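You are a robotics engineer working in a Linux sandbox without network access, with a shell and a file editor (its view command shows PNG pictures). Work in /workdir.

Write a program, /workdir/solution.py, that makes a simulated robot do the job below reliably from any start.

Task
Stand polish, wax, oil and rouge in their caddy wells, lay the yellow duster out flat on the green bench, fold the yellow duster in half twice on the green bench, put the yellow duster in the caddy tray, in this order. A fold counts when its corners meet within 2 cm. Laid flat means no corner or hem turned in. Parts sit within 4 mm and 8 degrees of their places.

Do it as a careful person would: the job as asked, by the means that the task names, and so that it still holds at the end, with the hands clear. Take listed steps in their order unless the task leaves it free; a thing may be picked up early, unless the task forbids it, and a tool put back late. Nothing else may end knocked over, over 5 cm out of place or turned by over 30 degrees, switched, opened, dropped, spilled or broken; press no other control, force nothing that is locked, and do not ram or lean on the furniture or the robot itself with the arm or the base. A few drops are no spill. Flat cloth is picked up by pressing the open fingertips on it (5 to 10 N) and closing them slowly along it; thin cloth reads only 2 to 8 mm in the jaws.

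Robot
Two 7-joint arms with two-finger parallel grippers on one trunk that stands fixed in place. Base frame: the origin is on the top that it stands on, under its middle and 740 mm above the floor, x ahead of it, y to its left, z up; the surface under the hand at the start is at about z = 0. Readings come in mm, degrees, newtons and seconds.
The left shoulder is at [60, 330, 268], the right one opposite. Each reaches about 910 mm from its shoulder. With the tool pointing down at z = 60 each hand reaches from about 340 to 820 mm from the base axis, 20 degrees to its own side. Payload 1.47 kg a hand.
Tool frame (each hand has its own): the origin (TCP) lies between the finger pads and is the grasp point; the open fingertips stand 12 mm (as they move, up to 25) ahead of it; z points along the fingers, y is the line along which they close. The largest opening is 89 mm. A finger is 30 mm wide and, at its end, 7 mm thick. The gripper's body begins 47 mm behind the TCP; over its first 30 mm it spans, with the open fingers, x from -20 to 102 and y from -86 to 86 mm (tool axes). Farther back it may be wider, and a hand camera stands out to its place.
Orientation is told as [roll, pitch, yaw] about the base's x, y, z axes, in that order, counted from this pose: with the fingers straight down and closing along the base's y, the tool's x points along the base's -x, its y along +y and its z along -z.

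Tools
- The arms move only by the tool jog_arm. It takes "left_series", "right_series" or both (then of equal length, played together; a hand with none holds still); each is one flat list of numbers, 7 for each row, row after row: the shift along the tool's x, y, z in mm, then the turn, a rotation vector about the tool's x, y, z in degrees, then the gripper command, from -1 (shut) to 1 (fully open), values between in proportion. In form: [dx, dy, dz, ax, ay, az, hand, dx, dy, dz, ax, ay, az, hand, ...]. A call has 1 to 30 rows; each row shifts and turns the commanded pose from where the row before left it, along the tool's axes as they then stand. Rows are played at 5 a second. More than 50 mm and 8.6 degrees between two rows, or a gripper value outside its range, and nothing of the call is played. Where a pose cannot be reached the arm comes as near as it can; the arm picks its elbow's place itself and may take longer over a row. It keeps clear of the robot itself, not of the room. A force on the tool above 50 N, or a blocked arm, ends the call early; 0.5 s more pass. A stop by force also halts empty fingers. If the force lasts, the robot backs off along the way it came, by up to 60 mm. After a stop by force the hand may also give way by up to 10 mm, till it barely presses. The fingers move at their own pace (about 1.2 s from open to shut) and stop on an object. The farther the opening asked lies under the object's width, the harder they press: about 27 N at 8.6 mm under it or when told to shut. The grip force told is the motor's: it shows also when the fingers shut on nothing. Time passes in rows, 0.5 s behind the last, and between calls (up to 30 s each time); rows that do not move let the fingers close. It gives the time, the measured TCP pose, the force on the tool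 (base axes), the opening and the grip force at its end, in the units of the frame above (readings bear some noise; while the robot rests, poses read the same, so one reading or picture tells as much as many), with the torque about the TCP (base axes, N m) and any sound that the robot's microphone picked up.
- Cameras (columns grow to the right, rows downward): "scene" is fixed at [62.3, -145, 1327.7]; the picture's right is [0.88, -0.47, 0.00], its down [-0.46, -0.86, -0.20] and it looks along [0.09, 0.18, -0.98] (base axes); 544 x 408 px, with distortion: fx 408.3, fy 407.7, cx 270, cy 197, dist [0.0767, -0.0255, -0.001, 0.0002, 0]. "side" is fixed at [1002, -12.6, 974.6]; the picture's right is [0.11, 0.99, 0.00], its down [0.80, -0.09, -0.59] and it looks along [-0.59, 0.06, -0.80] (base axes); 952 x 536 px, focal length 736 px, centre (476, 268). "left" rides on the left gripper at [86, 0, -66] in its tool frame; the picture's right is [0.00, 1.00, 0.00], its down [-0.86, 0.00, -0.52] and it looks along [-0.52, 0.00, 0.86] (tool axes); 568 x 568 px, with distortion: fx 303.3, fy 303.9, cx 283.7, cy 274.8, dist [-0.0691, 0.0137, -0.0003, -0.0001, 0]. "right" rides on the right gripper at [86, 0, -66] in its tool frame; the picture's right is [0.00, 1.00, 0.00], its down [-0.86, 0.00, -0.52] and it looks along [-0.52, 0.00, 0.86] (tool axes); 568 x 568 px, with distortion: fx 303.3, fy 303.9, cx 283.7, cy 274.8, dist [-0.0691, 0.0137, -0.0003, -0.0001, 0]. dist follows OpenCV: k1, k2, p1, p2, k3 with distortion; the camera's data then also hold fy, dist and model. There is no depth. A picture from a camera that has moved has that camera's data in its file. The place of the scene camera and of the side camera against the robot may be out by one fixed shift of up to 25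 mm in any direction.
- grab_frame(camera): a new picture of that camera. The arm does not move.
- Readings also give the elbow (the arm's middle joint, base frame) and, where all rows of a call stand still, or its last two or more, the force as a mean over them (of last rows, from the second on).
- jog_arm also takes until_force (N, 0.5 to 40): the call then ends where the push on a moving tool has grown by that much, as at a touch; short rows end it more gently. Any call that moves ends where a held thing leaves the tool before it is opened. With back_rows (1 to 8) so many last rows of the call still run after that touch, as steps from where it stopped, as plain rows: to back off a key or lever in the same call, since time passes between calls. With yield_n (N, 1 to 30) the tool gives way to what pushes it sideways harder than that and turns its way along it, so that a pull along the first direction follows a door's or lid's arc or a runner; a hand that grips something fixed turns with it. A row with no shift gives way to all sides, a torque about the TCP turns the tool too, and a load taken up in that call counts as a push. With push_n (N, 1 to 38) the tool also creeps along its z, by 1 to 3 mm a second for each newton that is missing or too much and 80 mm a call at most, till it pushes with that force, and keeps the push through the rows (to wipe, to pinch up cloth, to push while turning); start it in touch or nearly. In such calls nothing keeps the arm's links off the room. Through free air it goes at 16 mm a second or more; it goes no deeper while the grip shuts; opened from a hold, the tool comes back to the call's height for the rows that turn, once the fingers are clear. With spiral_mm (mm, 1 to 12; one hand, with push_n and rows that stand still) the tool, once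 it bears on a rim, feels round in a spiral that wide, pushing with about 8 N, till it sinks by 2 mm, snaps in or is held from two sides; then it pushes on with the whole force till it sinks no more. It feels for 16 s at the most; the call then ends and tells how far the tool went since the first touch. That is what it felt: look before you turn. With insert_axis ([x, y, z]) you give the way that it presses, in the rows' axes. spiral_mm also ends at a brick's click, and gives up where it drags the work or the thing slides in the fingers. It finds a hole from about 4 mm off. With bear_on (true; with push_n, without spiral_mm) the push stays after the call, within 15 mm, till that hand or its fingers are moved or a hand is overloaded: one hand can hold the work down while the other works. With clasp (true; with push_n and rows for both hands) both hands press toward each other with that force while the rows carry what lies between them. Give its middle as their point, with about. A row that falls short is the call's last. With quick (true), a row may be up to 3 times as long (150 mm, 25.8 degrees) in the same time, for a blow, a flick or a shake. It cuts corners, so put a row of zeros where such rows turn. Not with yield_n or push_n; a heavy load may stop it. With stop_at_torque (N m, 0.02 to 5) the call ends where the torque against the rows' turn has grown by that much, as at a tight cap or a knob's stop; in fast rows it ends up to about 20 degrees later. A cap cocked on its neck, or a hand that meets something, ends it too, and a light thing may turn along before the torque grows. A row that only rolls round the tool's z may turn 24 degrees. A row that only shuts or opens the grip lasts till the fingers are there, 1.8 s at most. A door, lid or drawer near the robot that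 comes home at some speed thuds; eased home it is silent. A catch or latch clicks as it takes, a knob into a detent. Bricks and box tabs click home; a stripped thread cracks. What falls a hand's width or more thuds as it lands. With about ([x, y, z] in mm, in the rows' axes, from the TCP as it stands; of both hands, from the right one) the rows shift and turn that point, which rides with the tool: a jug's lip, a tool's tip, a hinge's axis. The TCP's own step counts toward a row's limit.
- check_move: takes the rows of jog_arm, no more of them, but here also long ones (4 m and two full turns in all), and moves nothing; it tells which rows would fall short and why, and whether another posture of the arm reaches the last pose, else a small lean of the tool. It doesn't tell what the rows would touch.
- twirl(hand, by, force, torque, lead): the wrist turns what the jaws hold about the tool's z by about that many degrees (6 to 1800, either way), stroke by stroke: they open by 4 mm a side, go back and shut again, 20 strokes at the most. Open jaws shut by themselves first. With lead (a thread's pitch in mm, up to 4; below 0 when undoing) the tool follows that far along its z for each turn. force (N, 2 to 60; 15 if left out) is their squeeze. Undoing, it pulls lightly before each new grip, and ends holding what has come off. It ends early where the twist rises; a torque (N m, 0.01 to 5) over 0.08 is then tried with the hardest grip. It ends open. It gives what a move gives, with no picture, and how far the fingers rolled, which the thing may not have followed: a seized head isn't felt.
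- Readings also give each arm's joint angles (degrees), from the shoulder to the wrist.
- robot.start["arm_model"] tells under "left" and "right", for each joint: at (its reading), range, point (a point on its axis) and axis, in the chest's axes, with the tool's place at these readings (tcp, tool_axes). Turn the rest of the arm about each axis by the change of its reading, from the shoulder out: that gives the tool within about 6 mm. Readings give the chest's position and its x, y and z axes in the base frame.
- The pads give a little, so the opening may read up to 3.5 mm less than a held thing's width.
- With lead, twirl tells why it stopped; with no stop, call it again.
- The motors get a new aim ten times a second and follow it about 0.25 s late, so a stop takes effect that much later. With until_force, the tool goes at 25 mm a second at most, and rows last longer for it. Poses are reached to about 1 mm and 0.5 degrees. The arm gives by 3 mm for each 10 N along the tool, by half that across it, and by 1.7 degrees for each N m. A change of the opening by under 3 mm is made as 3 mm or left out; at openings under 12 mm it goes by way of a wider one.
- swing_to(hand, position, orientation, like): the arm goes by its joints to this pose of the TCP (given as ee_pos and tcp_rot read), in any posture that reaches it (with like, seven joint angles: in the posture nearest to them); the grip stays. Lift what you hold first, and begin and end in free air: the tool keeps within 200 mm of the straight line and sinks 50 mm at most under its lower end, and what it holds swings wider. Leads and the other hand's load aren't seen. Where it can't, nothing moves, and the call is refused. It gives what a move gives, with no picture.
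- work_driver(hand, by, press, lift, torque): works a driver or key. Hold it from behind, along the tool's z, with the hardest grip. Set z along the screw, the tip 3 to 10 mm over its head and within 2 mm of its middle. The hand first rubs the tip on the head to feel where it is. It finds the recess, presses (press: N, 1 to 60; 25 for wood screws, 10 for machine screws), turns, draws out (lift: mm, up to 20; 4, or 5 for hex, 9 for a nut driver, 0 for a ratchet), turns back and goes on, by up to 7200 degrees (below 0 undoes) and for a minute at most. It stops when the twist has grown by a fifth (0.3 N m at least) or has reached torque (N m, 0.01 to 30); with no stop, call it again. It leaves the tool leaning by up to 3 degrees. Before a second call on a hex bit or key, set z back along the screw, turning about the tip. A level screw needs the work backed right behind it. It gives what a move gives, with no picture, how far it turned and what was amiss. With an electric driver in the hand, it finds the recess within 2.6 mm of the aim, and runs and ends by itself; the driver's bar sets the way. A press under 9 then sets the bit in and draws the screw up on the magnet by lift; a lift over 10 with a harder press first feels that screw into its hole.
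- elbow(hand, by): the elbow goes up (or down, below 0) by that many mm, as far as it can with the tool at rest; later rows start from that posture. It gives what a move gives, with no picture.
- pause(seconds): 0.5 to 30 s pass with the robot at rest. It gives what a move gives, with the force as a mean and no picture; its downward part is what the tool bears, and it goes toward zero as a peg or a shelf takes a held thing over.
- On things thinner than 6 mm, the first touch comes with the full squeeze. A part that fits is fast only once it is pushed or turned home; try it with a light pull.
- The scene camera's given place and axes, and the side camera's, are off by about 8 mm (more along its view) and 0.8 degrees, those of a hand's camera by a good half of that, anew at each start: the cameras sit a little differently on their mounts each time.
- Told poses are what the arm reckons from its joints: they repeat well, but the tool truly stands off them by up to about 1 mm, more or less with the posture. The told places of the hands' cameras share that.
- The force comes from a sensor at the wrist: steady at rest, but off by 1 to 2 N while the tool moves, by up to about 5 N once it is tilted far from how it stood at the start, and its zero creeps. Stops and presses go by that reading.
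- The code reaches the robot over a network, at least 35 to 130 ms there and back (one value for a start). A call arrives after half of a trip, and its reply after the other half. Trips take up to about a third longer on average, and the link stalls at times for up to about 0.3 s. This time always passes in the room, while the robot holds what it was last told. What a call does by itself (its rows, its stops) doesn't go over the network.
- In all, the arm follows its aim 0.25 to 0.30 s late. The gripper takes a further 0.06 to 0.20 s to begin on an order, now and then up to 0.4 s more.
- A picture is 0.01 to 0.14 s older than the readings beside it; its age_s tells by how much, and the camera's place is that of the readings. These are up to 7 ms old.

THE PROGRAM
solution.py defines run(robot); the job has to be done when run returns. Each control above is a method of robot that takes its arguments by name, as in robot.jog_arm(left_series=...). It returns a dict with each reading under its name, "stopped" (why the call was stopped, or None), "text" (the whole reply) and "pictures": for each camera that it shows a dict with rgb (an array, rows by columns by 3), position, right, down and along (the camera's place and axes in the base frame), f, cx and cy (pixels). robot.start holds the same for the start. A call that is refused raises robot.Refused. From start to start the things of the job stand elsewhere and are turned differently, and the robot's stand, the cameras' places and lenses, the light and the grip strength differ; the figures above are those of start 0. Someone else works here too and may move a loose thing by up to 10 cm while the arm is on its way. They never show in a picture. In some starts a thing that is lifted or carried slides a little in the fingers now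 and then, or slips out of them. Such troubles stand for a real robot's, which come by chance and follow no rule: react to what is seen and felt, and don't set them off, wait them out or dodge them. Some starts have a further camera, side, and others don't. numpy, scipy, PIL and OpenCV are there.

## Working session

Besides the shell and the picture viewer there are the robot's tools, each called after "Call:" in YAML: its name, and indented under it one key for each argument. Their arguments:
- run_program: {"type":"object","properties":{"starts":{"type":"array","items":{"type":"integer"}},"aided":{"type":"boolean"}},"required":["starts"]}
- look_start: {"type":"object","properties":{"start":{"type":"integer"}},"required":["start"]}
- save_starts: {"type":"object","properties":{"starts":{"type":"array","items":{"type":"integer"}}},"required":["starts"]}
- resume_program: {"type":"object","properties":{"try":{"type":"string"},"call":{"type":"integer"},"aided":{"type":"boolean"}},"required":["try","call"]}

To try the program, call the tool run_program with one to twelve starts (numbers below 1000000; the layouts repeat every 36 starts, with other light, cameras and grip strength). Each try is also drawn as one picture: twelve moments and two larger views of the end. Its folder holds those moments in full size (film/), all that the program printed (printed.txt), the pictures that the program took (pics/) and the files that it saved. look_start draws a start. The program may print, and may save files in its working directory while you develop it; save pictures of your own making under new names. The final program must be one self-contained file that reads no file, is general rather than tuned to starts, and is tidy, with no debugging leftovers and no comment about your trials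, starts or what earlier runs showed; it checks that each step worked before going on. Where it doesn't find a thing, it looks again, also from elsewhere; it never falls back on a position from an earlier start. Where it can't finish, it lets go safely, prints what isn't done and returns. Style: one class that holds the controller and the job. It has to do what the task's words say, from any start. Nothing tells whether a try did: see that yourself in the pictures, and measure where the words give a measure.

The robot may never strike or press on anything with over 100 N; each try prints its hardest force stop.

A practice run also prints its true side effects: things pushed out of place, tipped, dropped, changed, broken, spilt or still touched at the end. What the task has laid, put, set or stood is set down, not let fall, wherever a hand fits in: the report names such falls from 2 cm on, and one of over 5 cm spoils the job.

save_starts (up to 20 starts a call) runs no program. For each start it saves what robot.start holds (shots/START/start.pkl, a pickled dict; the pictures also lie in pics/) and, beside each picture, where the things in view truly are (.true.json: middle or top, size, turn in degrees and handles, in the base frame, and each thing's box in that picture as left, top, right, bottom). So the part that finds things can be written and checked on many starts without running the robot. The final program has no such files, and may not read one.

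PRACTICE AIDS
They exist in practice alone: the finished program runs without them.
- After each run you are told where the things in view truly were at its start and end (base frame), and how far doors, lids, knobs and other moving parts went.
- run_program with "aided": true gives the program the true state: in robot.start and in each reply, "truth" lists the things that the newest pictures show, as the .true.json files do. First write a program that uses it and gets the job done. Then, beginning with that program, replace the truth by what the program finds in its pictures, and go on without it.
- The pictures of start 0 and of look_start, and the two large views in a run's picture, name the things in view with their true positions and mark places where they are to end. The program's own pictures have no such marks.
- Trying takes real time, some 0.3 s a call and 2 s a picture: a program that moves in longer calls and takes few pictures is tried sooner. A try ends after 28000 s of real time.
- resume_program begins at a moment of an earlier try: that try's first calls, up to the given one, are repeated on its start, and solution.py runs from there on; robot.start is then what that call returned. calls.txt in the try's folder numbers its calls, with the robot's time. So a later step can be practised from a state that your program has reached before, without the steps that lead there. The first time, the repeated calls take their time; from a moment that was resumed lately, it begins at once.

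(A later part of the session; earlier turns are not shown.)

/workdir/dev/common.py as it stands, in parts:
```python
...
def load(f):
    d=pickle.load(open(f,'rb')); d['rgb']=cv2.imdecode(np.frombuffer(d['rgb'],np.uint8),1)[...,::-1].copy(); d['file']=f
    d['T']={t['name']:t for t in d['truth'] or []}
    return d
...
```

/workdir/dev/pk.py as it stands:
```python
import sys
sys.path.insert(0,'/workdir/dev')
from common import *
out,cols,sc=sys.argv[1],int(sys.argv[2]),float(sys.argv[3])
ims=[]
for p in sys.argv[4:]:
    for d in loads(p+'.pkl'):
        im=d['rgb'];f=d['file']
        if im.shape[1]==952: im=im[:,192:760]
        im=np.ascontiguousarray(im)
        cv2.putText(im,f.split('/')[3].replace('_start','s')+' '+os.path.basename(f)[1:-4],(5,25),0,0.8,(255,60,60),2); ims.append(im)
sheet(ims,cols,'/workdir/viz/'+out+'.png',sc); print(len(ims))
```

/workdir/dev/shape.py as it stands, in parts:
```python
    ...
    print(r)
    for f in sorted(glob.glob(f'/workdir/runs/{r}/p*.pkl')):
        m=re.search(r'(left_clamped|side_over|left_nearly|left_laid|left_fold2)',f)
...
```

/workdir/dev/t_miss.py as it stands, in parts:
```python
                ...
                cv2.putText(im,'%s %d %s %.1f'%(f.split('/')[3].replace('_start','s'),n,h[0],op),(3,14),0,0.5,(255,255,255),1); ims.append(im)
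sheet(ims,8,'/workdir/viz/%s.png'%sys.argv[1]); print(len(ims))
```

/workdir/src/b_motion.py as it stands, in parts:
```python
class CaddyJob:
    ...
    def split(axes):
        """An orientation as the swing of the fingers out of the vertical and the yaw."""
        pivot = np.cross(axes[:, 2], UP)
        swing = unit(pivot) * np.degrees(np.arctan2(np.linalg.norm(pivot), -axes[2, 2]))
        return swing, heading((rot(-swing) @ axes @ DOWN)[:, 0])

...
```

```bash
cd /workdir; sed -n 255,330p src/e_cloth.py; cat src/dev.py src/xb.py src/x8.py; ls runs | tail -70 | tr '\n' ' '
```

```text
        if span[1] < 180 or np.linalg.norm(shift) < 8 or not all(
                self.can_pinch(hand, at[hand], 180, 14) for hand in HANDS for at in (places, ends)):
            return None
        self.note("haul", places, shift)
        self.press({hand: (places[hand], 180) for hand in HANDS}, 14, 5)
        self.move({hand: [([*ends[hand], self.pos(hand)[2]],), (None, None, None, 2)] for hand in HANDS}, step=12, push_n=5)
        self.persist(self.lift_off, HANDS)
        return shift

    @staticmethod
    def cover(ring):
        return cv2.contourArea(ring.astype(np.float32)) / DUSTER**2

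    def lies_flat(self, view, ring):
        corners, blunt, wavy = self.quadrangle(ring)
        sides, rough = np.linalg.norm(corners - np.roll(corners, 1, 0), axis=1), self.roughness(view, ring, 1.5)
        self.note("flat?", corners, sides, "blunt", blunt, "wavy", wavy, "cover", 100 * self.cover(ring), "rough", rough)
        on_bench = np.all(ring.max(0) < [self.brink + 6, self.board_edge + 2])
        return on_bench and self.cover(ring) > 1 and max(DUSTER - 4 - sides.min(), blunt - 10.5, wavy - 12, rough - 7.5) < self.leeway() / 4

    def leeway(self):
        """How much more is put up with as the tries run out."""
        return np.interp(self.rounds, (8, 35), (25, 0))

    def judge(self, fault, complaint):
        """Begin anew over a fault above zero, unless the tries are running out."""
        if fault > self.leeway():
            raise Hitch(complaint)
        self.untidy |= bool(fault > 0)

    def spread(self):
        """Lay the duster out flat; returns its outline."""
        tried, hems, covers = [], [], []
        while self.rounds > 0:
            self.rounds -= 1
            try:
                self.mark("look")
                view, ring = self.look_at_duster()
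                for _ in range(2):
                    shift = self.haul_in(ring)
                    if shift is None:
                        break
                    tried = [place + shift for place in tried]
                    self.mark("hauled")
                    view, ring = self.look_at_duster()
                if self.lies_flat(view, ring):
                    return ring
                covers.append(self.cover(ring))
                stuck = len(covers) > 5 and max(covers[-5:]) < min(max(covers[:-5]) + 0.04, 0.75)
                width = self.rng.choice([BITE, BITE + 8])
                hems.append(None if stuck else self.by_hem(ring, width, hems))
                if hems[-1]:
                    continue
                tips = self.tips(view, ring)
                pair = None if stuck or ring[:, 1].mean() > self.board_edge else self.best_pair(ring, tips, tried, width)
                if pair:
                    tried += pair[0].values()
                    tried = 2 * self.lay_outward(self.hang_taut(*pair, width), pair[1])
                else:
                    tried, covers = [], []
                    self.draw_out(ring, tips)
            except Hitch as hitch:
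                self.note("HITCH", hitch)
                self.persist(self.let_go)
        raise Hitch("the duster would not lie flat")

    # ---------------------------------------------------------------- folding it

    @staticmethod
    def midline(corners, direction):
        """Ends of the outline's middle line that runs most nearly along direction: (left, right)."""
        middles = (corners + np.roll(corners, -1, 0)) / 2
        k = np.argmax((middles - np.roll(middles, 2, 0)) @ direction)
        return middles[k], middles[k - 2]

    def lay_folded(self, y, gap, twist, hang, tilt=0):


import time, pickle, json
class Dev(CaddyJob):
    def __init__(self, robot):
        super().__init__(robot); self.n = 0; self.t0 = time.time(); self.tag = ""
        for h in HANDS:
            o = self.opening(h); self.grip[h] = OPEN if o > 80 else 0 if o < 15 else o
    def call(self, name, **kw):
        r = super().call(name, **kw); self.n += 1
        if name == "grab_frame":
            cam = kw["camera"]; d = dict(r["pictures"][cam])
            d.update(tag=self.tag, cam=cam, truth=r.get("truth"), n=self.n, mount=self.mount, caddy=self.caddy, spot=self.spot, now={k: v for k, v in self.now.items() if k.startswith(("left", "right"))})
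            d["rgb"] = cv2.imencode(".png", d["rgb"][..., ::-1])[1].tobytes()
            pickle.dump(d, open("p%03d_%s_%s.pkl" % (self.n, cam, self.tag), "wb"))
        elif name != "check_move":
            print(self.n, r["t"], name, r["stopped"], *[(self.now[h + "_ee_pos"], self.now[h + "_joint angles"], self.now[h + "_elbow"], self.now[h + "_opening"], self.now[h + "_wrist_force"]) for h in HANDS], file=open("moves.txt", "a"))
            for h in HANDS:
                if r[h + "_elbow"][0] < -100: self.note("ELBOW", h, r[h + "_elbow"], self.pos(h))
        return r
    def note(self, *a):
        f = lambda x: np.round(x, 1).tolist() if isinstance(x, (np.ndarray, float, np.floating)) else [f(y) for y in x] if isinstance(x, (list, tuple)) else {k: f(v) for k, v in x.items()} if isinstance(x, dict) else x
        print("[%d %.0fs %.0fr]" % (self.n, self.now["t"], time.time() - self.t0), *[f(x) for x in a], file=open("log.txt", "a"))
    def mark(self, tag): self.tag = tag
    def tr(self, name):
        for t in self.now.get("truth") or []:
            if name in t["name"]: return t
    def snap(self, cam, tag):
        self.tag = tag
        try: self.call("grab_frame", camera=cam)
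        except Hitch: return
        t = self.tr("duster")
        if t: self.note("snap", tag, np.array(t["own_corners"]).astype(int), t["top_z"], t["lies_open"])
FULL = dict(polish='brass polish bottle', wax='wax tin', oil='small oil bottle', rouge='red rouge bar')
class TimeUp(Exception): pass
class X(Dev):
    limit = 2100
    def mark(self, tag):
        self.tag = tag
        if tag == "look" and time.time() - self.t0 > self.limit: raise TimeUp
    def picture(self, camera="left"):
        v = Dev.picture(self, camera); key = self.tag.split("_")[0]
        if key in FULL:
            t = self.tr(FULL[key])
            if t: self.note("PART", self.tag, t["centre"], t["yaw"], t["tilt"])
        elif key not in ("survey", "obl") and self.tr("duster"):
            t = self.tr("duster"); c = np.array(t["own_corners"])
            self.note("TRUE", self.tag, c.astype(int), t["top_z"], 100 * t["lies_open"], "max", np.linalg.norm(c - c[:, None], axis=2).max())
        return v
    def f2(self):
        v = self.v["f2"]; v = v if isinstance(v, tuple) else v.pop(0) if self.v.get("seq") else v[self.rng.integers(len(v))]
        self.note("F2", v); return v
    def check_fold(self, place, folds, loose, floor=0.0):
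        try: return Dev.check_fold(self, place, folds, loose, floor)
        except Hitch as e:
            t = self.tr("duster"); c = np.array(t["own_corners"]) if t else None
            if folds == 2 and not floor and t and np.linalg.norm(c - c[:, None], axis=2).max() < 22 and hasattr(self, "last"):
                self.note("HITCH", "ignored", e); return self.last
            raise
    def quadrangle(self, ring):
        r = Dev.quadrangle(ring); self.last = r[0]; return r
def run(robot):
    j = X(robot); j.rng = rng = np.random.default_rng(int(robot.start["pictures"]["left"]["rgb"].sum())); j.limit = 2600
    j.v = dict(f2=(24, ((0, 32, 68, 104, 17), (0, 28, 56, 84, 17)), (0, 25, 80, 120, 122, 108)))
    try: j.note("MISSING", j.persist(j.fill_wells))
    except Hitch as e: j.note("FAILED", e)
    try:
        while True:
            j.rounds = 70
            try: j.see_to_duster(); j.note("STOWED")
            except Hitch as e: j.note("FAILED", e); break
            if time.time() - j.t0 > 2000: break
    except TimeUp: pass
039_start13 040_start13 041_start36 041_start37 041_start38 041_start41 041_start43 041_start45 041_start46 041_start47 041_start49 041_start50 041_start51 041_start52 042_start13 043_start52 044_start13 045_start13 046_start13 047_start13 048_start13 049_start13 050_start13 051_start13 052_start13 053_start13 054_start72 054_start73 054_start74 054_start75 054_start76 054_start77 054_start78 054_start79 054_start80 054_start81 054_start86 054_start94 055_start13 056_start73 056_start76 056_start82 056_start83 056_start84 056_start85 056_start87 056_start88 056_start89 056_start90 056_start91 056_start94 057_start13 058_start13 059_start13 060_start13 061_start13 062_start13 063_start13 064_start100 064_start101 064_start102 064_start103 064_start104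 064_start105 064_start106 064_start95 064_start96 064_start97 064_start98 064_start99 
```

```bash
cd /workdir; for r in 041 043 054 056; do for d in runs/${r}_start*; do grep -E "TRUE (fold2|stowed)|pinched \[\['left', \[6[0-9.]*, [-0-9.]*, [-0-9.]*\], \[[^]]*\], [0-9.]*\]\]|snap (slid|under|clamped)|CYCLE|STOWED" $d/log.txt | grep -vE "snap (under|clamped) .* 0\.5$" | sed "s|^|${d#runs/} |" | cut -c1-190; done; done
```

```text
041_start36 [182 437s 1199r] CYCLE HITCH the duster's corners do not meet
041_start36 [294 714s 2444r] TRUE fold2 [[572, 64, 2], [569, 73, 1], [548, 84, 1], [572, 62, 3]] 20.0 27.0 max 32.6
041_start36 [301 724s 2485r] snap slid [[625, 60, -22], [624, 69, -20], [611, 82, -5], [625, 57, -19]] 17.0 0.3
041_start36 [304 734s 2509r] snap under [[635, 58, 15], [631, 65, 18], [609, 76, 20], [636, 56, 15]] 20.0 0.3
041_start36 [305 736s 2521r] pinched [['left', [625.7, 59.6, 14.7], [0.6, -1.0, 1.1], 4.4]]
041_start36 [306 736s 2522r] snap clamped [[637, 61, 16], [633, 68, 17], [611, 78, 19], [638, 59, 16]] 24.0 0.2
041_start36 [319 765s 2676r] TRUE stowed [[339, 295, 16], [340, 284, 15], [357, 268, 19], [341, 298, 18]] 35.0 27.0 max 34.0
041_start36 [319 765s 2676r] CYCLE HITCH the duster's corners do not meet
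041_start37 [259 581s 1475r] TRUE fold2 [[568, 67, 1], [549, 74, 2], [568, 66, 4], [569, 62, 2]] 19.0 26.0 max 23.3
041_start37 [266 592s 1528r] snap slid [[618, 67, -26], [613, 73, -9], [625, 66, -21], [619, 62, -27]] 19.0 0.2
041_start37 [269 602s 1558r] snap under [[628, 67, 22], [610, 67, 25], [632, 65, 29], [630, 62, 21]] 29.0 0.2
041_start37 [270 605s 1576r] pinched [['left', [624.1, 56.4, 14.6], [0.9, -0.7, 1.7], 5.5]]
041_start37 [271 605s 1579r] snap clamped [[632, 69, 20], [614, 72, 19], [634, 68, 24], [634, 64, 21]] 24.0 0.3
041_start37 [284 632s 1782r] TRUE stowed [[341, 279, 15], [357, 271, 17], [342, 285, 19], [339, 288, 16]] 31.0 27.0 max 24.8
041_start37 [284 632s 1782r] CYCLE HITCH the duster's corners do not meet
041_start37 [450 1031s 3197r] CYCLE HITCH the duster's corners do not meet
041_start38 [197 448s 1155r] TRUE fold2 [[558, 51, 1], [567, 48, 1], [569, 60, 2], [552, 68, 5]] 27.0 27.0 max 25.3
041_start38 [204 459s 1186r] snap slid [[619, 52, -13], [628, 50, -15], [630, 61, -15], [619, 70, 0]] 26.0 0.3
041_start38 [207 469s 1201r] snap under [[623, 50, 15], [633, 47, 15], [635, 58, 21], [617, 66, 25]] 26.0 0.3
041_start38 [208 472s 1209r] pinched [['left', [623.7, 49.3, 17.6], [-0.6, -2.3, 4.0], 4.8]]
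041_start38 [209 472s 1211r] snap clamped [[623, 51, 16], [633, 48, 17], [635, 59, 24], [618, 67, 27]] 27.0 0.3
041_start38 [222 499s 1314r] TRUE stowed [[347, 286, 15], [338, 294, 15], [336, 286, 16], [354, 277, 18]] 38.0 26.0 max 23.5
041_start38 [222 499s 1315r] STOWED
041_start43 [347 794s 2370r] CYCLE HITCH the duster's corners do not meet
041_start45 [324 781s 2428r] CYCLE HITCH the duster's corners do not meet
041_start45 [408 983s 3105r] TRUE fold2 [[567, 59, 1], [572, 60, 9], [575, 61, 2], [573, 56, 1]] 19.0 26.0 max 9.5
041_start45 [415 995s 3137r] snap slid [[619, 63, -26], [631, 66, -14], [625, 66, -27], [620, 60, -29]] 19.0 0.2
041_start45 [418 1005s 3161r] snap under [[628, 57, 18], [636, 61, 25], [641, 60, 21], [637, 55, 18]] 27.0 0.2
041_start45 [419 1008s 3172r] pinched [['left', [625.3, 51.5, 15.5], [0.5, -1.4, 4.0], 4.4]]
041_start45 [420 1008s 3173r] snap clamped [[630, 57, 17], [639, 62, 24], [642, 60, 22], [639, 55, 18]] 24.0 0.2
041_start45 [433 1036s 3287r] TRUE stowed [[335, 279, 15], [333, 283, 22], [327, 283, 19], [329, 284, 15]] 27.0 26.0 max 9.8
041_start45 [433 1036s 3287r] STOWED
041_start46 [350 762s 1939r] CYCLE HITCH the duster's corners do not meet
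041_start46 [440 992s 2880r] CYCLE HITCH the duster's corners do not meet
041_start47 [271 671s 2010r] TRUE fold2 [[559, 51, 1], [547, 76, 1], [638, -85, -23], [621, -45, -2]] 26.0 34.0 max 186.5
041_start47 [271 671s 2010r] CYCLE HITCH the duster's corners do not meet
041_start49 [212 510s 1348r] CYCLE HITCH the duster's corners do not meet
041_start50 [494 1108s 2565r] TRUE fold2 [[614, -72, -5], [601, -56, 1], [560, 1, 1], [553, 19, 1]] 31.0 29.0 max 109.7
041_start50 [494 1108s 2565r] CYCLE HITCH the duster's corners do not meet
041_start51 [198 479s 1243r] CYCLE HITCH the duster's corners do not meet
041_start51 [416 1016s 3273r] TRUE fold2 [[635, -57, 5], [569, 59, 2], [552, 64, 5], [616, -131, 10]] 30.0 35.0 max 205.3
041_start51 [416 1016s 3273r] CYCLE HITCH the duster's corners do not meet
054_start72 [296 658s 2202r] TRUE fold2 [[303, 87, 4], [305, 89, 5], [299, 89, 7], [485, -19, 31]] 31.0 28.0 max 216.4
054_start72 [296 658s 2202r] CYCLE HITCH the duster's corners do not meet
054_start74 [216 475s 1442r] TRUE fold2 [[299, 80, 4], [290, 84, 3], [288, 84, 1], [316, 68, 16]] 20.0 26.0 max 35.6
054_start74 [230 500s 1511r] snap slid [[624, 44, -16], [618, 53, -27], [609, 55, -31], [623, 27, 3]] 19.0 0.2
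054_start74 [234 513s 1539r] snap under [[631, 39, 21], [635, 48, 21], [602, 49, 14], [619, 21, 24]] 24.0 0.3
054_start74 [235 516s 1549r] pinched [['left', [630.3, 35.5, 16.6], [0.1, -1.3, 4.5], 5.0]]
054_start74 [236 516s 1551r] snap clamped [[633, 42, 21], [637, 49, 23], [604, 49, 18], [621, 27, 13]] 23.0 0.2
054_start74 [247 540s 1678r] TRUE stowed [[501, 274, 21], [506, 263, 15], [513, 290, 15], [486, 290, 31]] 38.0 27.0 max 37.2
054_start74 [247 540s 1678r] CYCLE HITCH the duster's corners do not meet
054_start75 [312 704s 2161r] CYCLE HITCH the duster's corners do not meet
054_start77 [384 846s 2856r] TRUE fold2 [[296, 36, 1], [320, 29, 29], [302, 44, 20], [321, 16, 3]] 29.0 27.0 max 37.9
054_start77 [384 846s 2856r] CYCLE HITCH the duster's corners do not meet
054_start86 [178 420s 1242r] CYCLE HITCH stopped in row 1 (left hand): the held thing left the tool; the commanded pose is now the measured one
054_start86 [250 562s 1766r] TRUE fold2 [[300, 30, 9], [297, 33, 1], [296, 33, 3], [296, 31, 6]] 17.0 26.0 max 9.1
054_start86 [264 587s 1845r] snap slid [[622, -6, -22], [603, -3, -33], [611, -1, -31], [619, -2, -25]] 17.0 0.2
054_start86 [267 600s 1876r] snap under [[631, -5, 24], [610, -3, -7], [629, -2, 21], [630, -2, 24]] 24.0 0.2
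054_start86 [268 602s 1889r] pinched [['left', [629.1, -14.9, 14.7], [0.7, 0.0, 0.8], 4.3]]
054_start86 [269 602s 1890r] snap clamped [[632, -3, 22], [605, -1, -5], [630, -1, 20], [632, 0, 22]] 28.0 0.2
054_start86 [282 629s 2030r] TRUE stowed [[503, 237, 44], [505, 239, 15], [507, 230, 30], [506, 234, 44]] 44.0 25.0 max 29.4
054_start86 [282 629s 2030r] CYCLE HITCH the duster's corners do not meet
056_start73 [280 640s 1959r] CYCLE HITCH a hand met something at the bench's edge
056_start76 [305 711s 2224r] CYCLE HITCH a hand met something at the bench's edge
056_start76 [373 864s 2687r] TRUE fold2 [[262, 38, 1], [269, 31, 15], [275, 30, 6], [279, 29, 18]] 27.0 26.0 max 25.7
056_start76 [373 864s 2687r] CYCLE HITCH the duster's corners do not meet
056_start82 [274 618s 1961r] TRUE fold2 [[258, 92, 1], [261, 89, 4], [279, 87, 1], [272, 73, 2]] 21.0 27.0 max 23.6
056_start82 [288 644s 2034r] snap slid [[624, 52, -6], [622, 49, 0], [619, 31, -8], [607, 37, 1]] 20.0 0.3
056_start82 [292 658s 2058r] CYCLE HITCH a hand met something at the bench's edge
056_start83 [222 523s 1469r] CYCLE HITCH a hand met something at the bench's edge
056_start83 [324 765s 2301r] TRUE fold2 [[280, 89, 3], [281, 88, 1], [287, 91, 6], [287, 94, 4]] 19.0 26.0 max 9.0
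056_start83 [339 793s 2380r] snap slid [[618, 53, -8], [616, 51, -9], [622, 45, 0], [625, 46, -3]] 17.0 0.3
056_start83 [343 806s 2402r] snap under [[619, 48, 20], [618, 47, 17], [622, 43, 20], [625, 43, 19]] 20.0 0.3
056_start83 [344 808s 2412r] pinched [['left', [624.0, 34.7, 15.8], [-1.7, -1.1, 8.5], 4.8]]
056_start83 [345 808s 2413r] snap clamped [[622, 49, 22], [621, 46, 19], [624, 44, 22], [627, 44, 21]] 22.0 0.3
056_start83 [354 832s 2519r] TRUE stowed [[512, 280, 16], [511, 277, 15], [503, 283, 21], [506, 280, 19]] 32.0 26.0 max 11.7
056_start83 [354 832s 2519r] STOWED
056_start84 [360 814s 2869r] TRUE fold2 [[284, 87, 2], [290, 84, 4], [282, 83, 17], [291, 77, 26]] 26.0 24.0 max 26.9
056_start84 [373 841s 2936r] snap slid [[617, 53, -10], [619, 47, -4], [623, 52, 7], [620, 41, 19]] 24.0 0.2
056_start84 [376 852s 2962r] snap under [[618, 47, 20], [618, 44, 20], [613, 41, 33], [614, 27, 37]] 37.0 0.2
056_start84 [377 854s 2973r] pinched [['left', [622.1, 29.8, 14.3], [-0.7, -0.7, 6.4], 6.4]]
056_start84 [378 854s 2975r] snap clamped [[620, 49, 20], [619, 46, 20], [621, 47, 23], [621, 39, 21]] 23.0 0.2
056_start84 [378 854s 2975r] CYCLE HITCH the jaws do not hold the duster's layers evenly
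056_start87 [260 590s 1567r] CYCLE HITCH a hand met something at the bench's edge
056_start87 [386 904s 2725r] CYCLE HITCH a hand met something at the bench's edge
056_start88 [289 622s 1987r] TRUE fold2 [[277, 71, 13], [282, 77, 8], [254, 73, 6], [266, 87, 11]] 34.0 27.0 max 28.4
056_start88 [289 622s 1988r] CYCLE HITCH the duster's corners do not meet
056_start89 [281 684s 2064r] CYCLE HITCH a hand met something at the bench's edge
056_start89 [363 880s 2605r] CYCLE HITCH a hand met something at the bench's edge
056_start90 [266 602s 1989r] TRUE fold2 [[291, 77, 14], [294, 79, 10], [273, 91, 1], [270, 74, 1]] 33.0 27.0 max 26.2
056_start90 [266 602s 1989r] CYCLE HITCH the duster's corners do not meet
056_start91 [268 599s 1659r] TRUE fold2 [[274, 85, 1], [282, 82, 3], [284, 91, 4], [290, 88, 9]] 18.0 27.0 max 18.1
056_start91 [282 627s 1752r] snap slid [[618, 56, -4], [616, 48, -2], [624, 46, -3], [624, 40, 6]] 17.0 0.3
056_start91 [286 640s 1783r] snap under [[615, 53, 20], [614, 46, 18], [624, 43, 20], [621, 37, 21]] 21.0 0.3
056_start91 [287 642s 1799r] pinched [['left', [625.0, 35.9, 16.5], [-1.0, -1.0, 6.3], 4.8]]
056_start91 [288 642s 1801r] snap clamped [[618, 54, 22], [618, 47, 20], [626, 45, 22], [624, 40, 20]] 22.0 0.3
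056_start91 [297 666s 1925r] TRUE stowed [[517, 278, 15], [512, 285, 17], [507, 280, 21], [500, 283, 24]] 35.0 27.0 max 19.9
056_start91 [297 666s 1925r] STOWED
```

```bash
cd /workdir; ls runs/064_start96/ | tr '\n' ' '; python3 dev/pk.py n2 4 0.7 '064_start9[5678]/p*_left_slid*' '064_start10[026]/p*_left_slid*' '064_start9[5678]/p*_left_clamped*' 
```

```text
calls.txt film film.png log.txt moves.txt p002_left_survey.pkl p004_left_survey.pkl p006_left_survey.pkl p008_left_survey.pkl p011_left_polish_hover.pkl p017_left_polish_held.pkl p023_left_survey.pkl p025_left_survey.pkl p027_left_survey.pkl p030_left_wax_hover.pkl p036_left_wax_held.pkl p042_left_survey.pkl p044_left_survey.pkl p046_left_survey.pkl p049_left_oil_hover.pkl p055_left_oil_held.pkl p061_left_survey.pkl p063_left_survey.pkl p065_left_survey.pkl p068_left_rouge_hover.pkl p074_left_rouge_held.pkl p080_left_survey.pkl p082_left_survey.pkl p084_left_survey.pkl p086_scene_bench.pkl p088_left_bench.pkl p090_left_look.pkl p105_left_look.pkl p119_left_look.pkl p134_left_look.pkl p149_left_look.pkl p161_scene_trail.pkl p166_left_look.pkl p176_left_hauled.pkl p188_scene_trail.pkl p192_left_look.pkl p202_left_hauled.pkl p213_scene_trail.pkl p217_left_look.pkl p225_left_hauled.pkl p234_side_hung.pkl p238_left_fold1.pkl p249_left_turned.pkl p252_left_under.pkl p254_left_clamped.pkl p256_side_over.pkl p258_left_nearly.pkl p260_side_laid.pkl p261_left_laid.pkl p265_left_fold2.pkl p267_left_survey.pkl p269_left_survey.pkl p271_left_survey.pkl p280_left_slid.pkl p284_left_under.pkl p286_left_clamped.pkl p293_left_look.pkl p305_left_look.pkl p317_left_look.pkl p332_left_look.pkl p346_left_look.pkl pics printed.txt solution.py 15
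```

View /workdir/viz/n2.png

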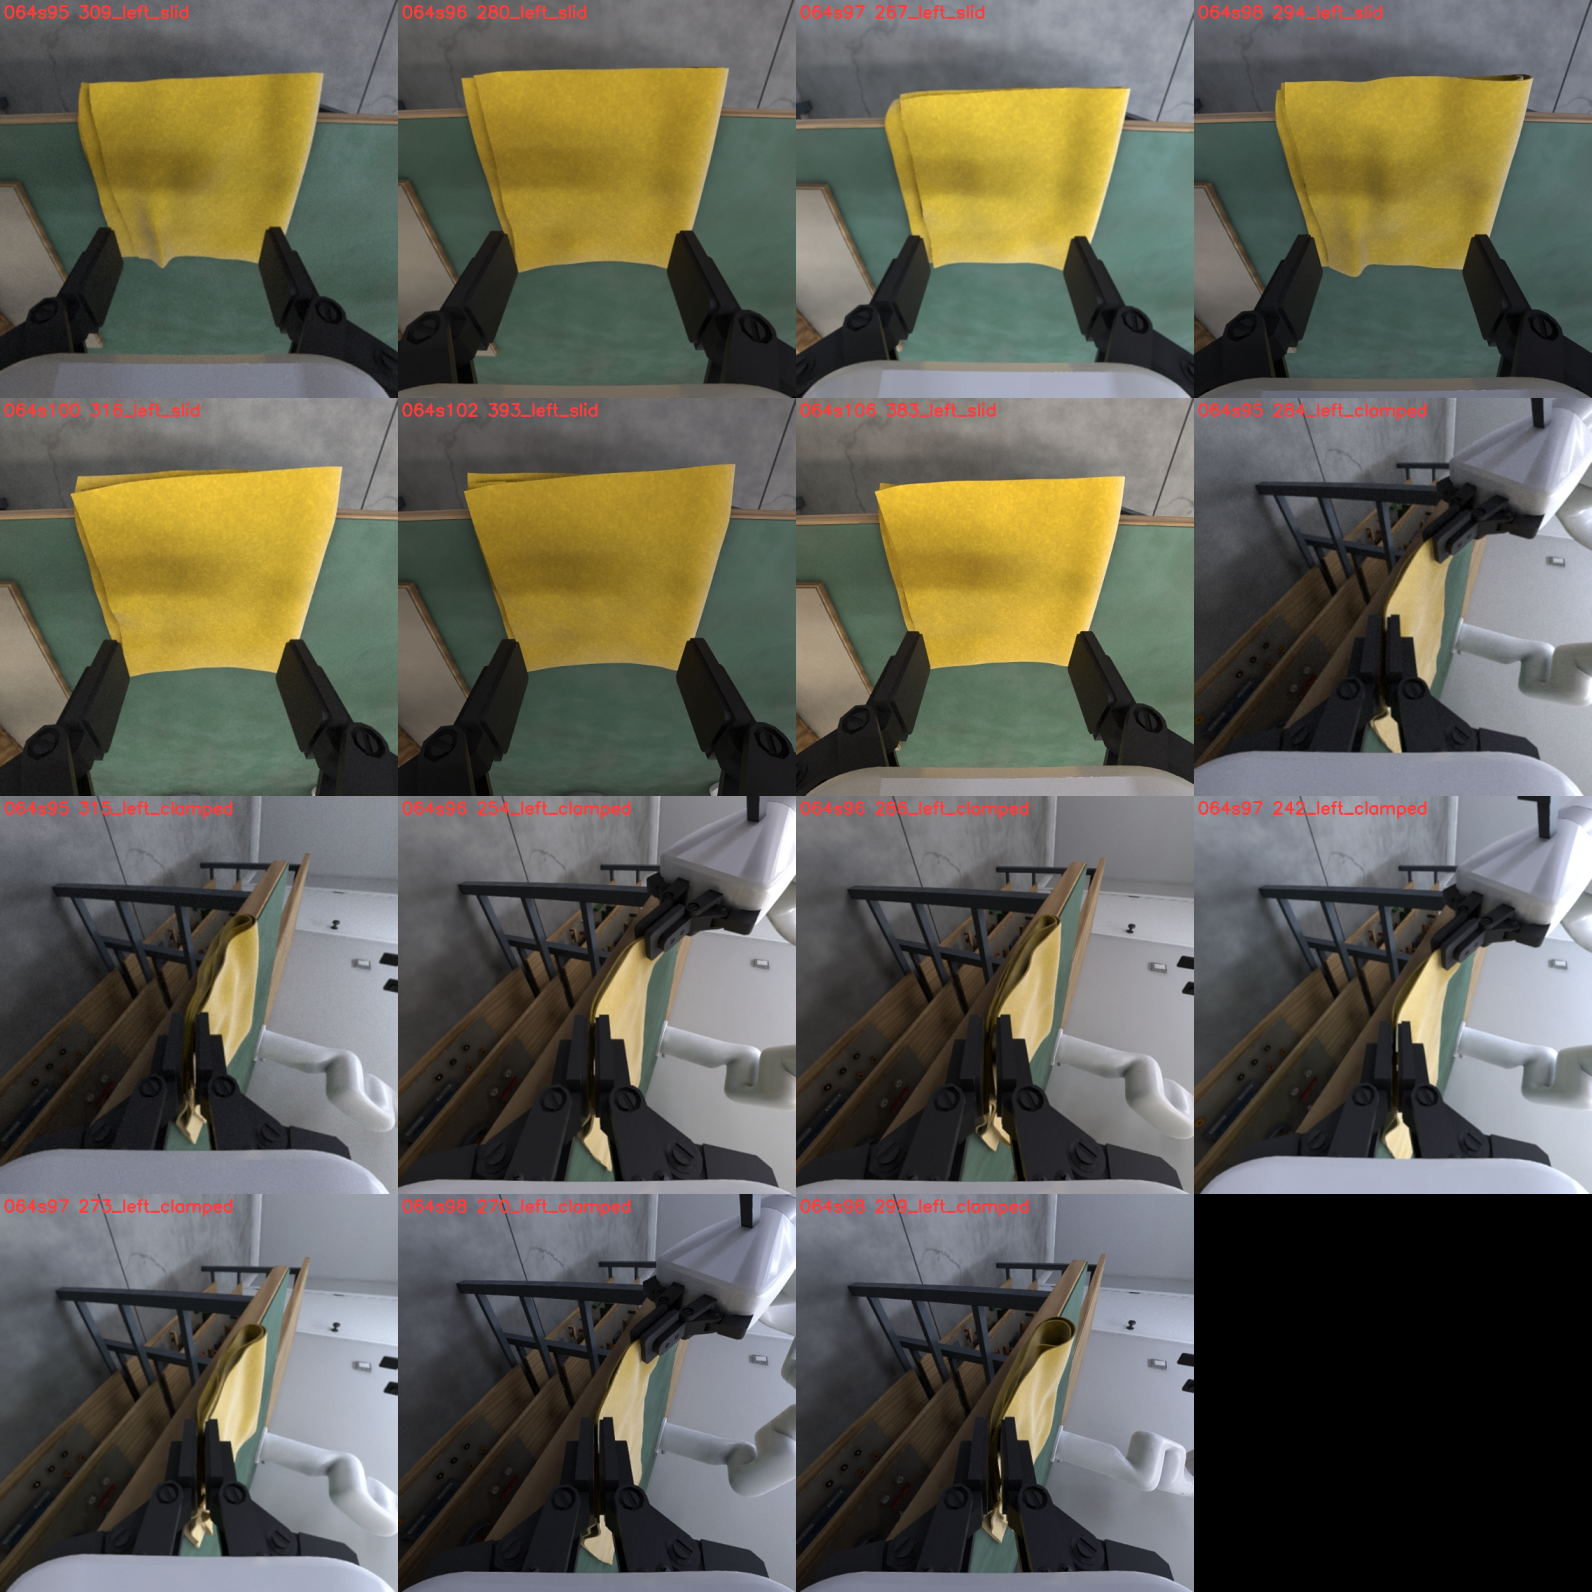

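```bash
cd /workdir; python3 dev/pk.py n2 4 0.7 '064_start9[5678]/p*_left_nearly*' '064_start9[5678]/p*_left_laid*' '064_start9[5678]/p*_left_fold2*' '064_start10[0256]/p*_left_fold2*' ; python3 dev/pk.py n3 3 0.6 '064_start9[5678]/p*_side_over*' '064_start10[0256]/p*_side_over*' '064_start9[5678]/p*_side_laid*' '064_start10[0256]/p*_side_laid*'
```

```text
17
16
```

View /workdir/viz/n2.png

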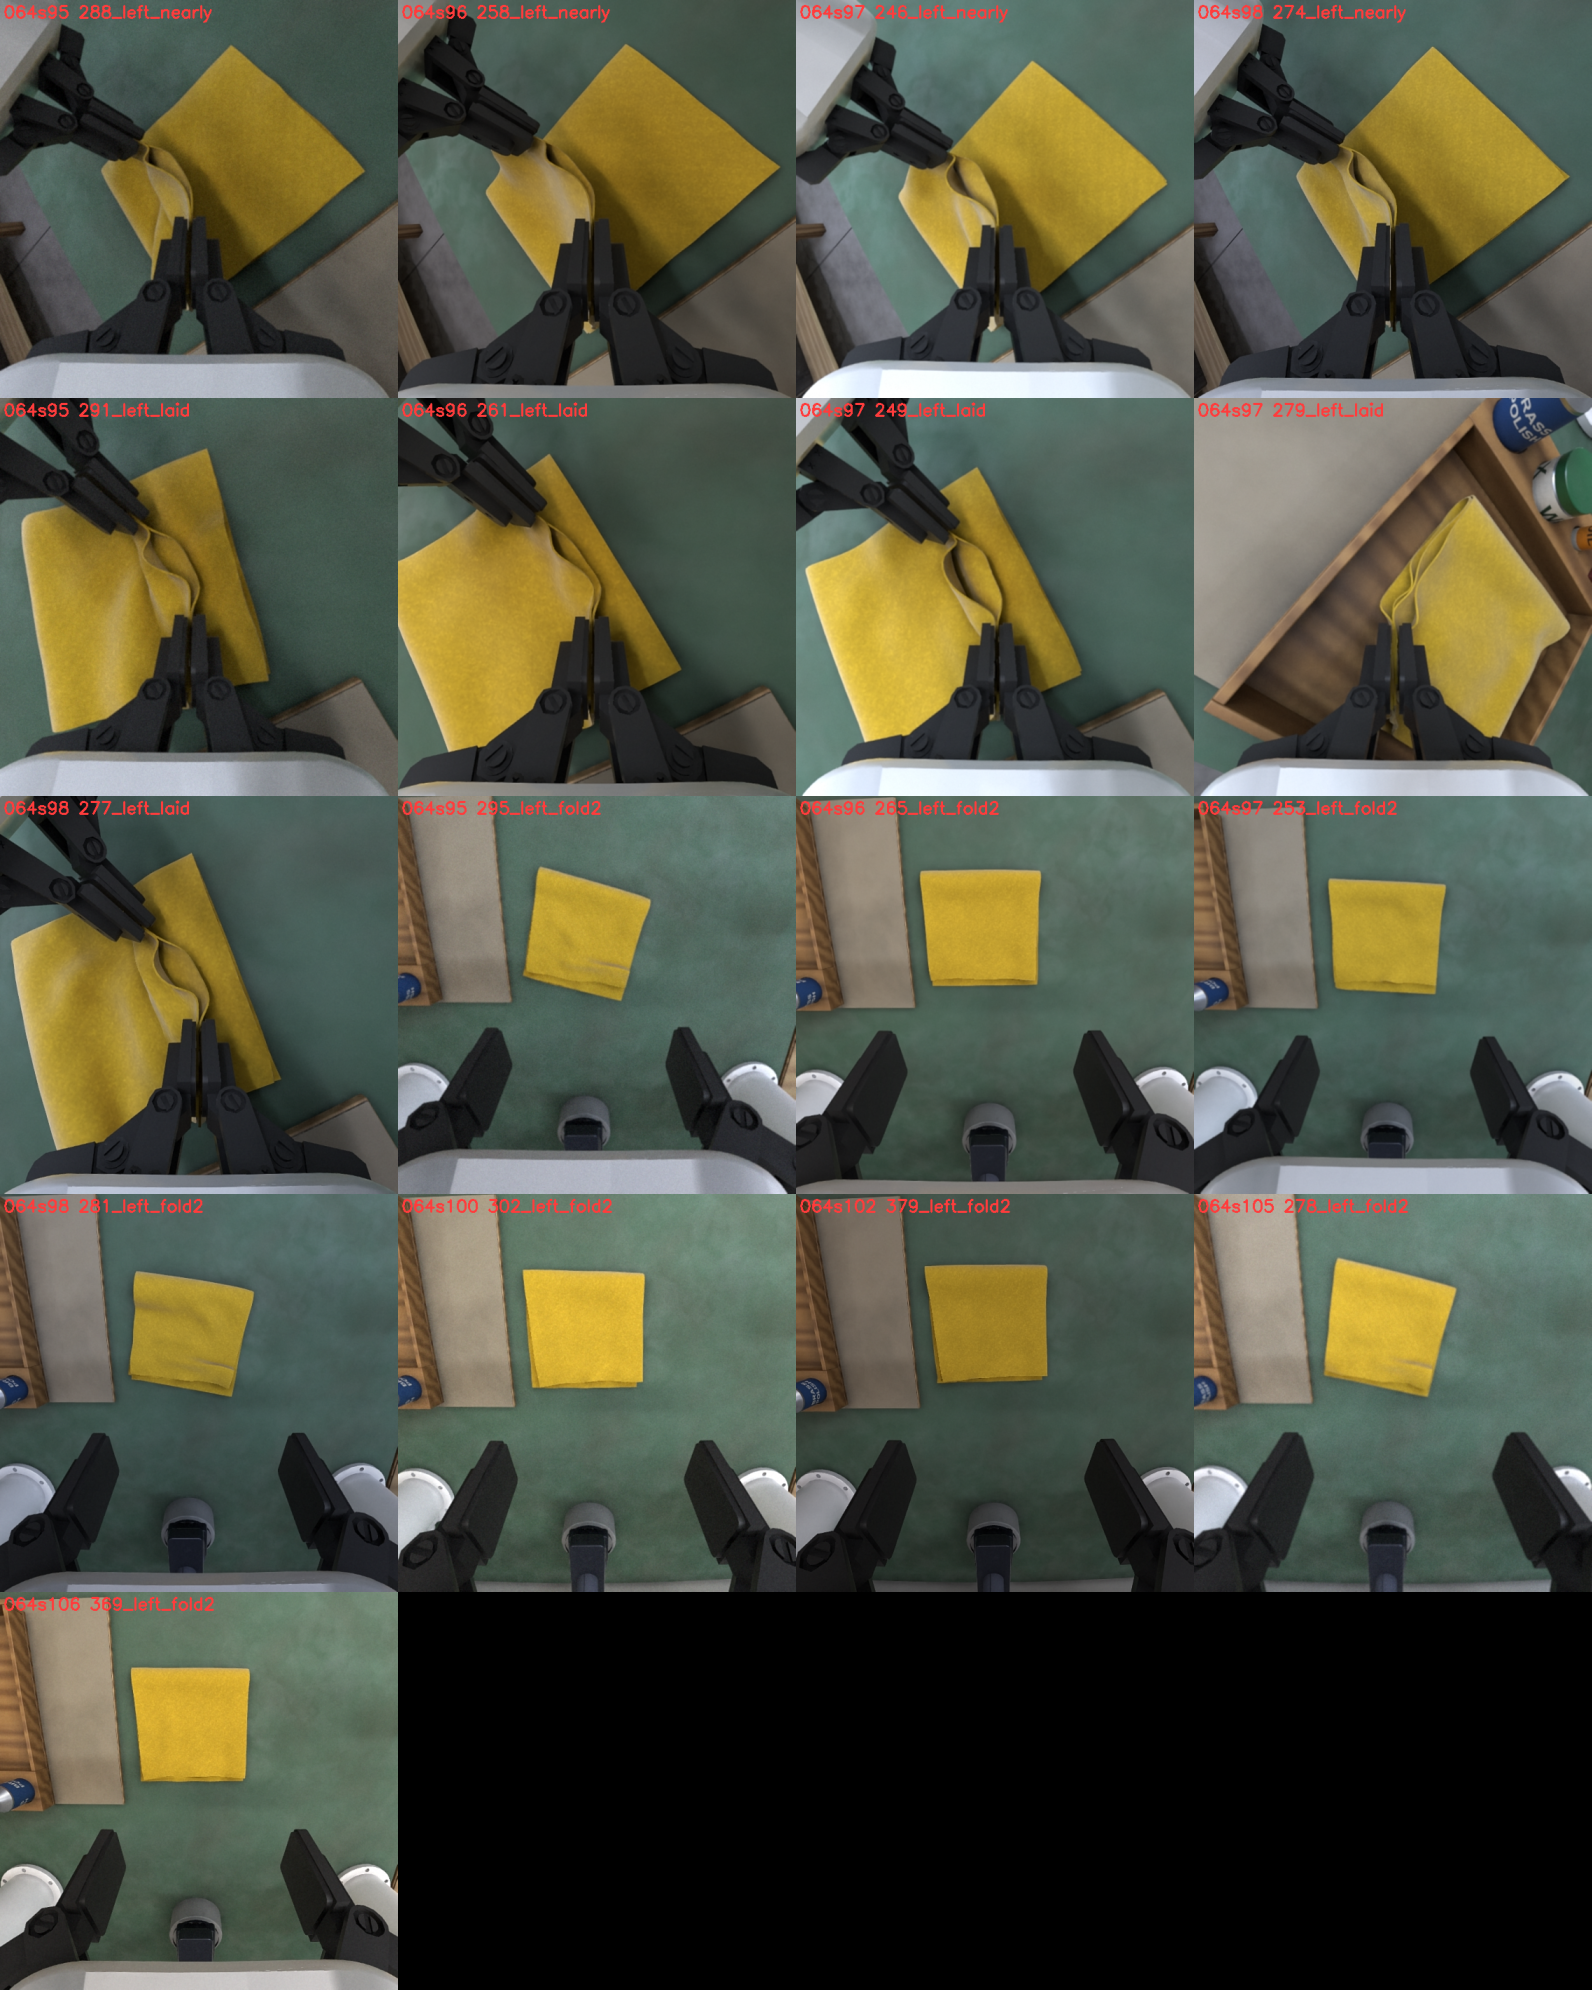

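View /workdir/viz/n3.png

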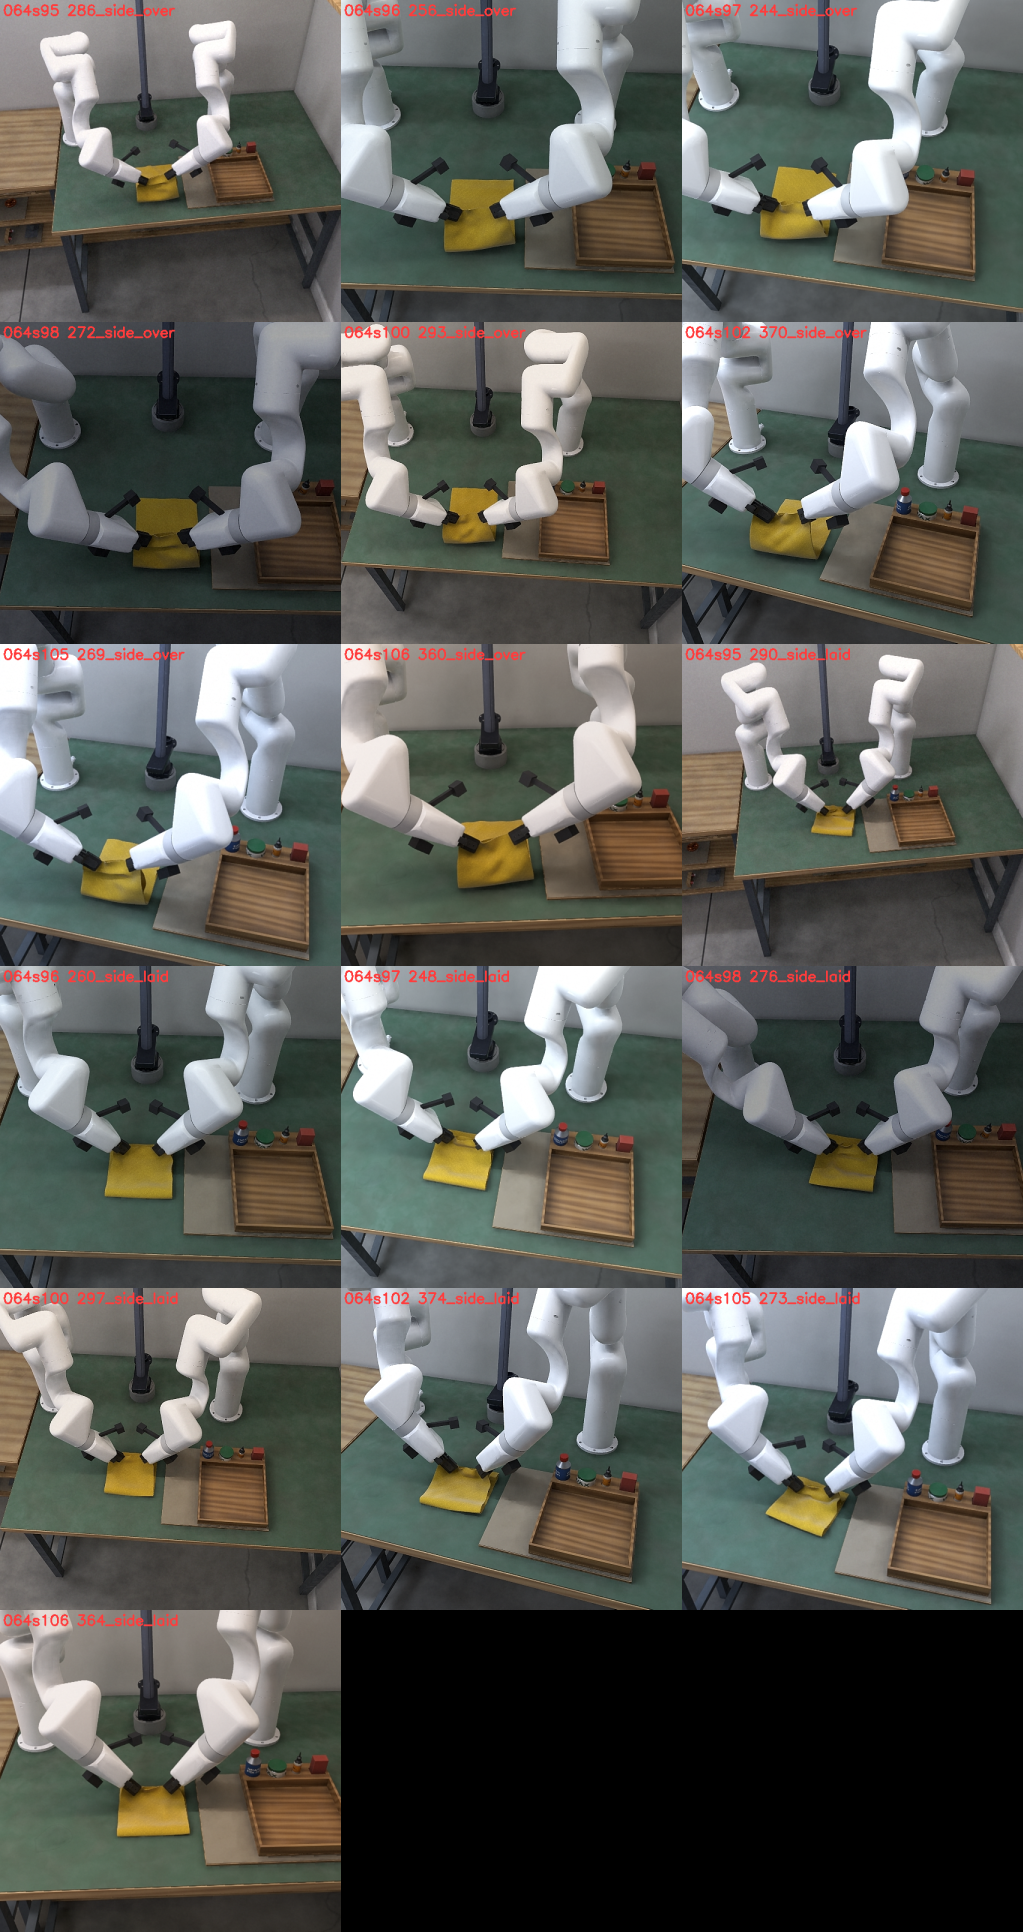

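```bash
cd /workdir; cat > dev/zoom.py <<'EOF'
import sys, glob, pickle, cv2, numpy as np
# zoom.py out cols  x0 y0 x1 y1 scale patterns...
out, cols = sys.argv[1], int(sys.argv[2]); x0,y0,x1,y1 = map(int, sys.argv[3:7]); sc = float(sys.argv[7])
ims=[]
for pat in sys.argv[8:]:
    for f in sorted(glob.glob('/workdir/runs/'+pat)):
        d = pickle.load(open(f,'rb')); im = cv2.imdecode(np.frombuffer(d['rgb'],np.uint8),1)
        if x0 < 0:
            hsv = cv2.cvtColor(im, cv2.COLOR_BGR2HSV); m = (hsv[...,0]>18)&(hsv[...,0]<35)&(hsv[...,1]>150)
            m = cv2.morphologyEx(m.astype(np.uint8), cv2.MORPH_OPEN, np.ones((5,5)))
            ys,xs = np.nonzero(m); cx,cy=int(np.median(xs)),int(np.median(ys)); r=x1
            im = cv2.copyMakeBorder(im,r,r,r,r,0)[cy:cy+2*r,cx:cx+2*r]
        else: im = im[y0:y1,x0:x1]
        im = cv2.resize(im,None,fx=sc,fy=sc,interpolation=cv2.INTER_CUBIC)
        im = np.clip(im*(200/np.percentile(im,98)),0,255).astype(np.uint8)
        cv2.putText(im, f.split('/')[-2][4:]+' '+f.split('/')[-1][:-4], (3,16), 0, 0.55, (60,60,255), 2); ims.append(im)
while len(ims)%cols: ims.append(np.zeros_like(ims[0]))
cv2.imwrite('/workdir/viz/%s.png'%out, np.vstack([np.hstack(ims[i:i+cols]) for i in range(0,len(ims),cols)]))
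EOF
python3 dev/zoom.py n2 4 100 130 340 370 1.7 '064_start9[5678]/p*_left_nearly*' '064_start10[0256]/p*_left_nearly*'; python3 dev/zoom.py n3 4 -1 0 100 0 2 '064_start9[5678]/p*_side_over*' '064_start10[0256]/p*_side_over*'
```

```text
(no output)
```

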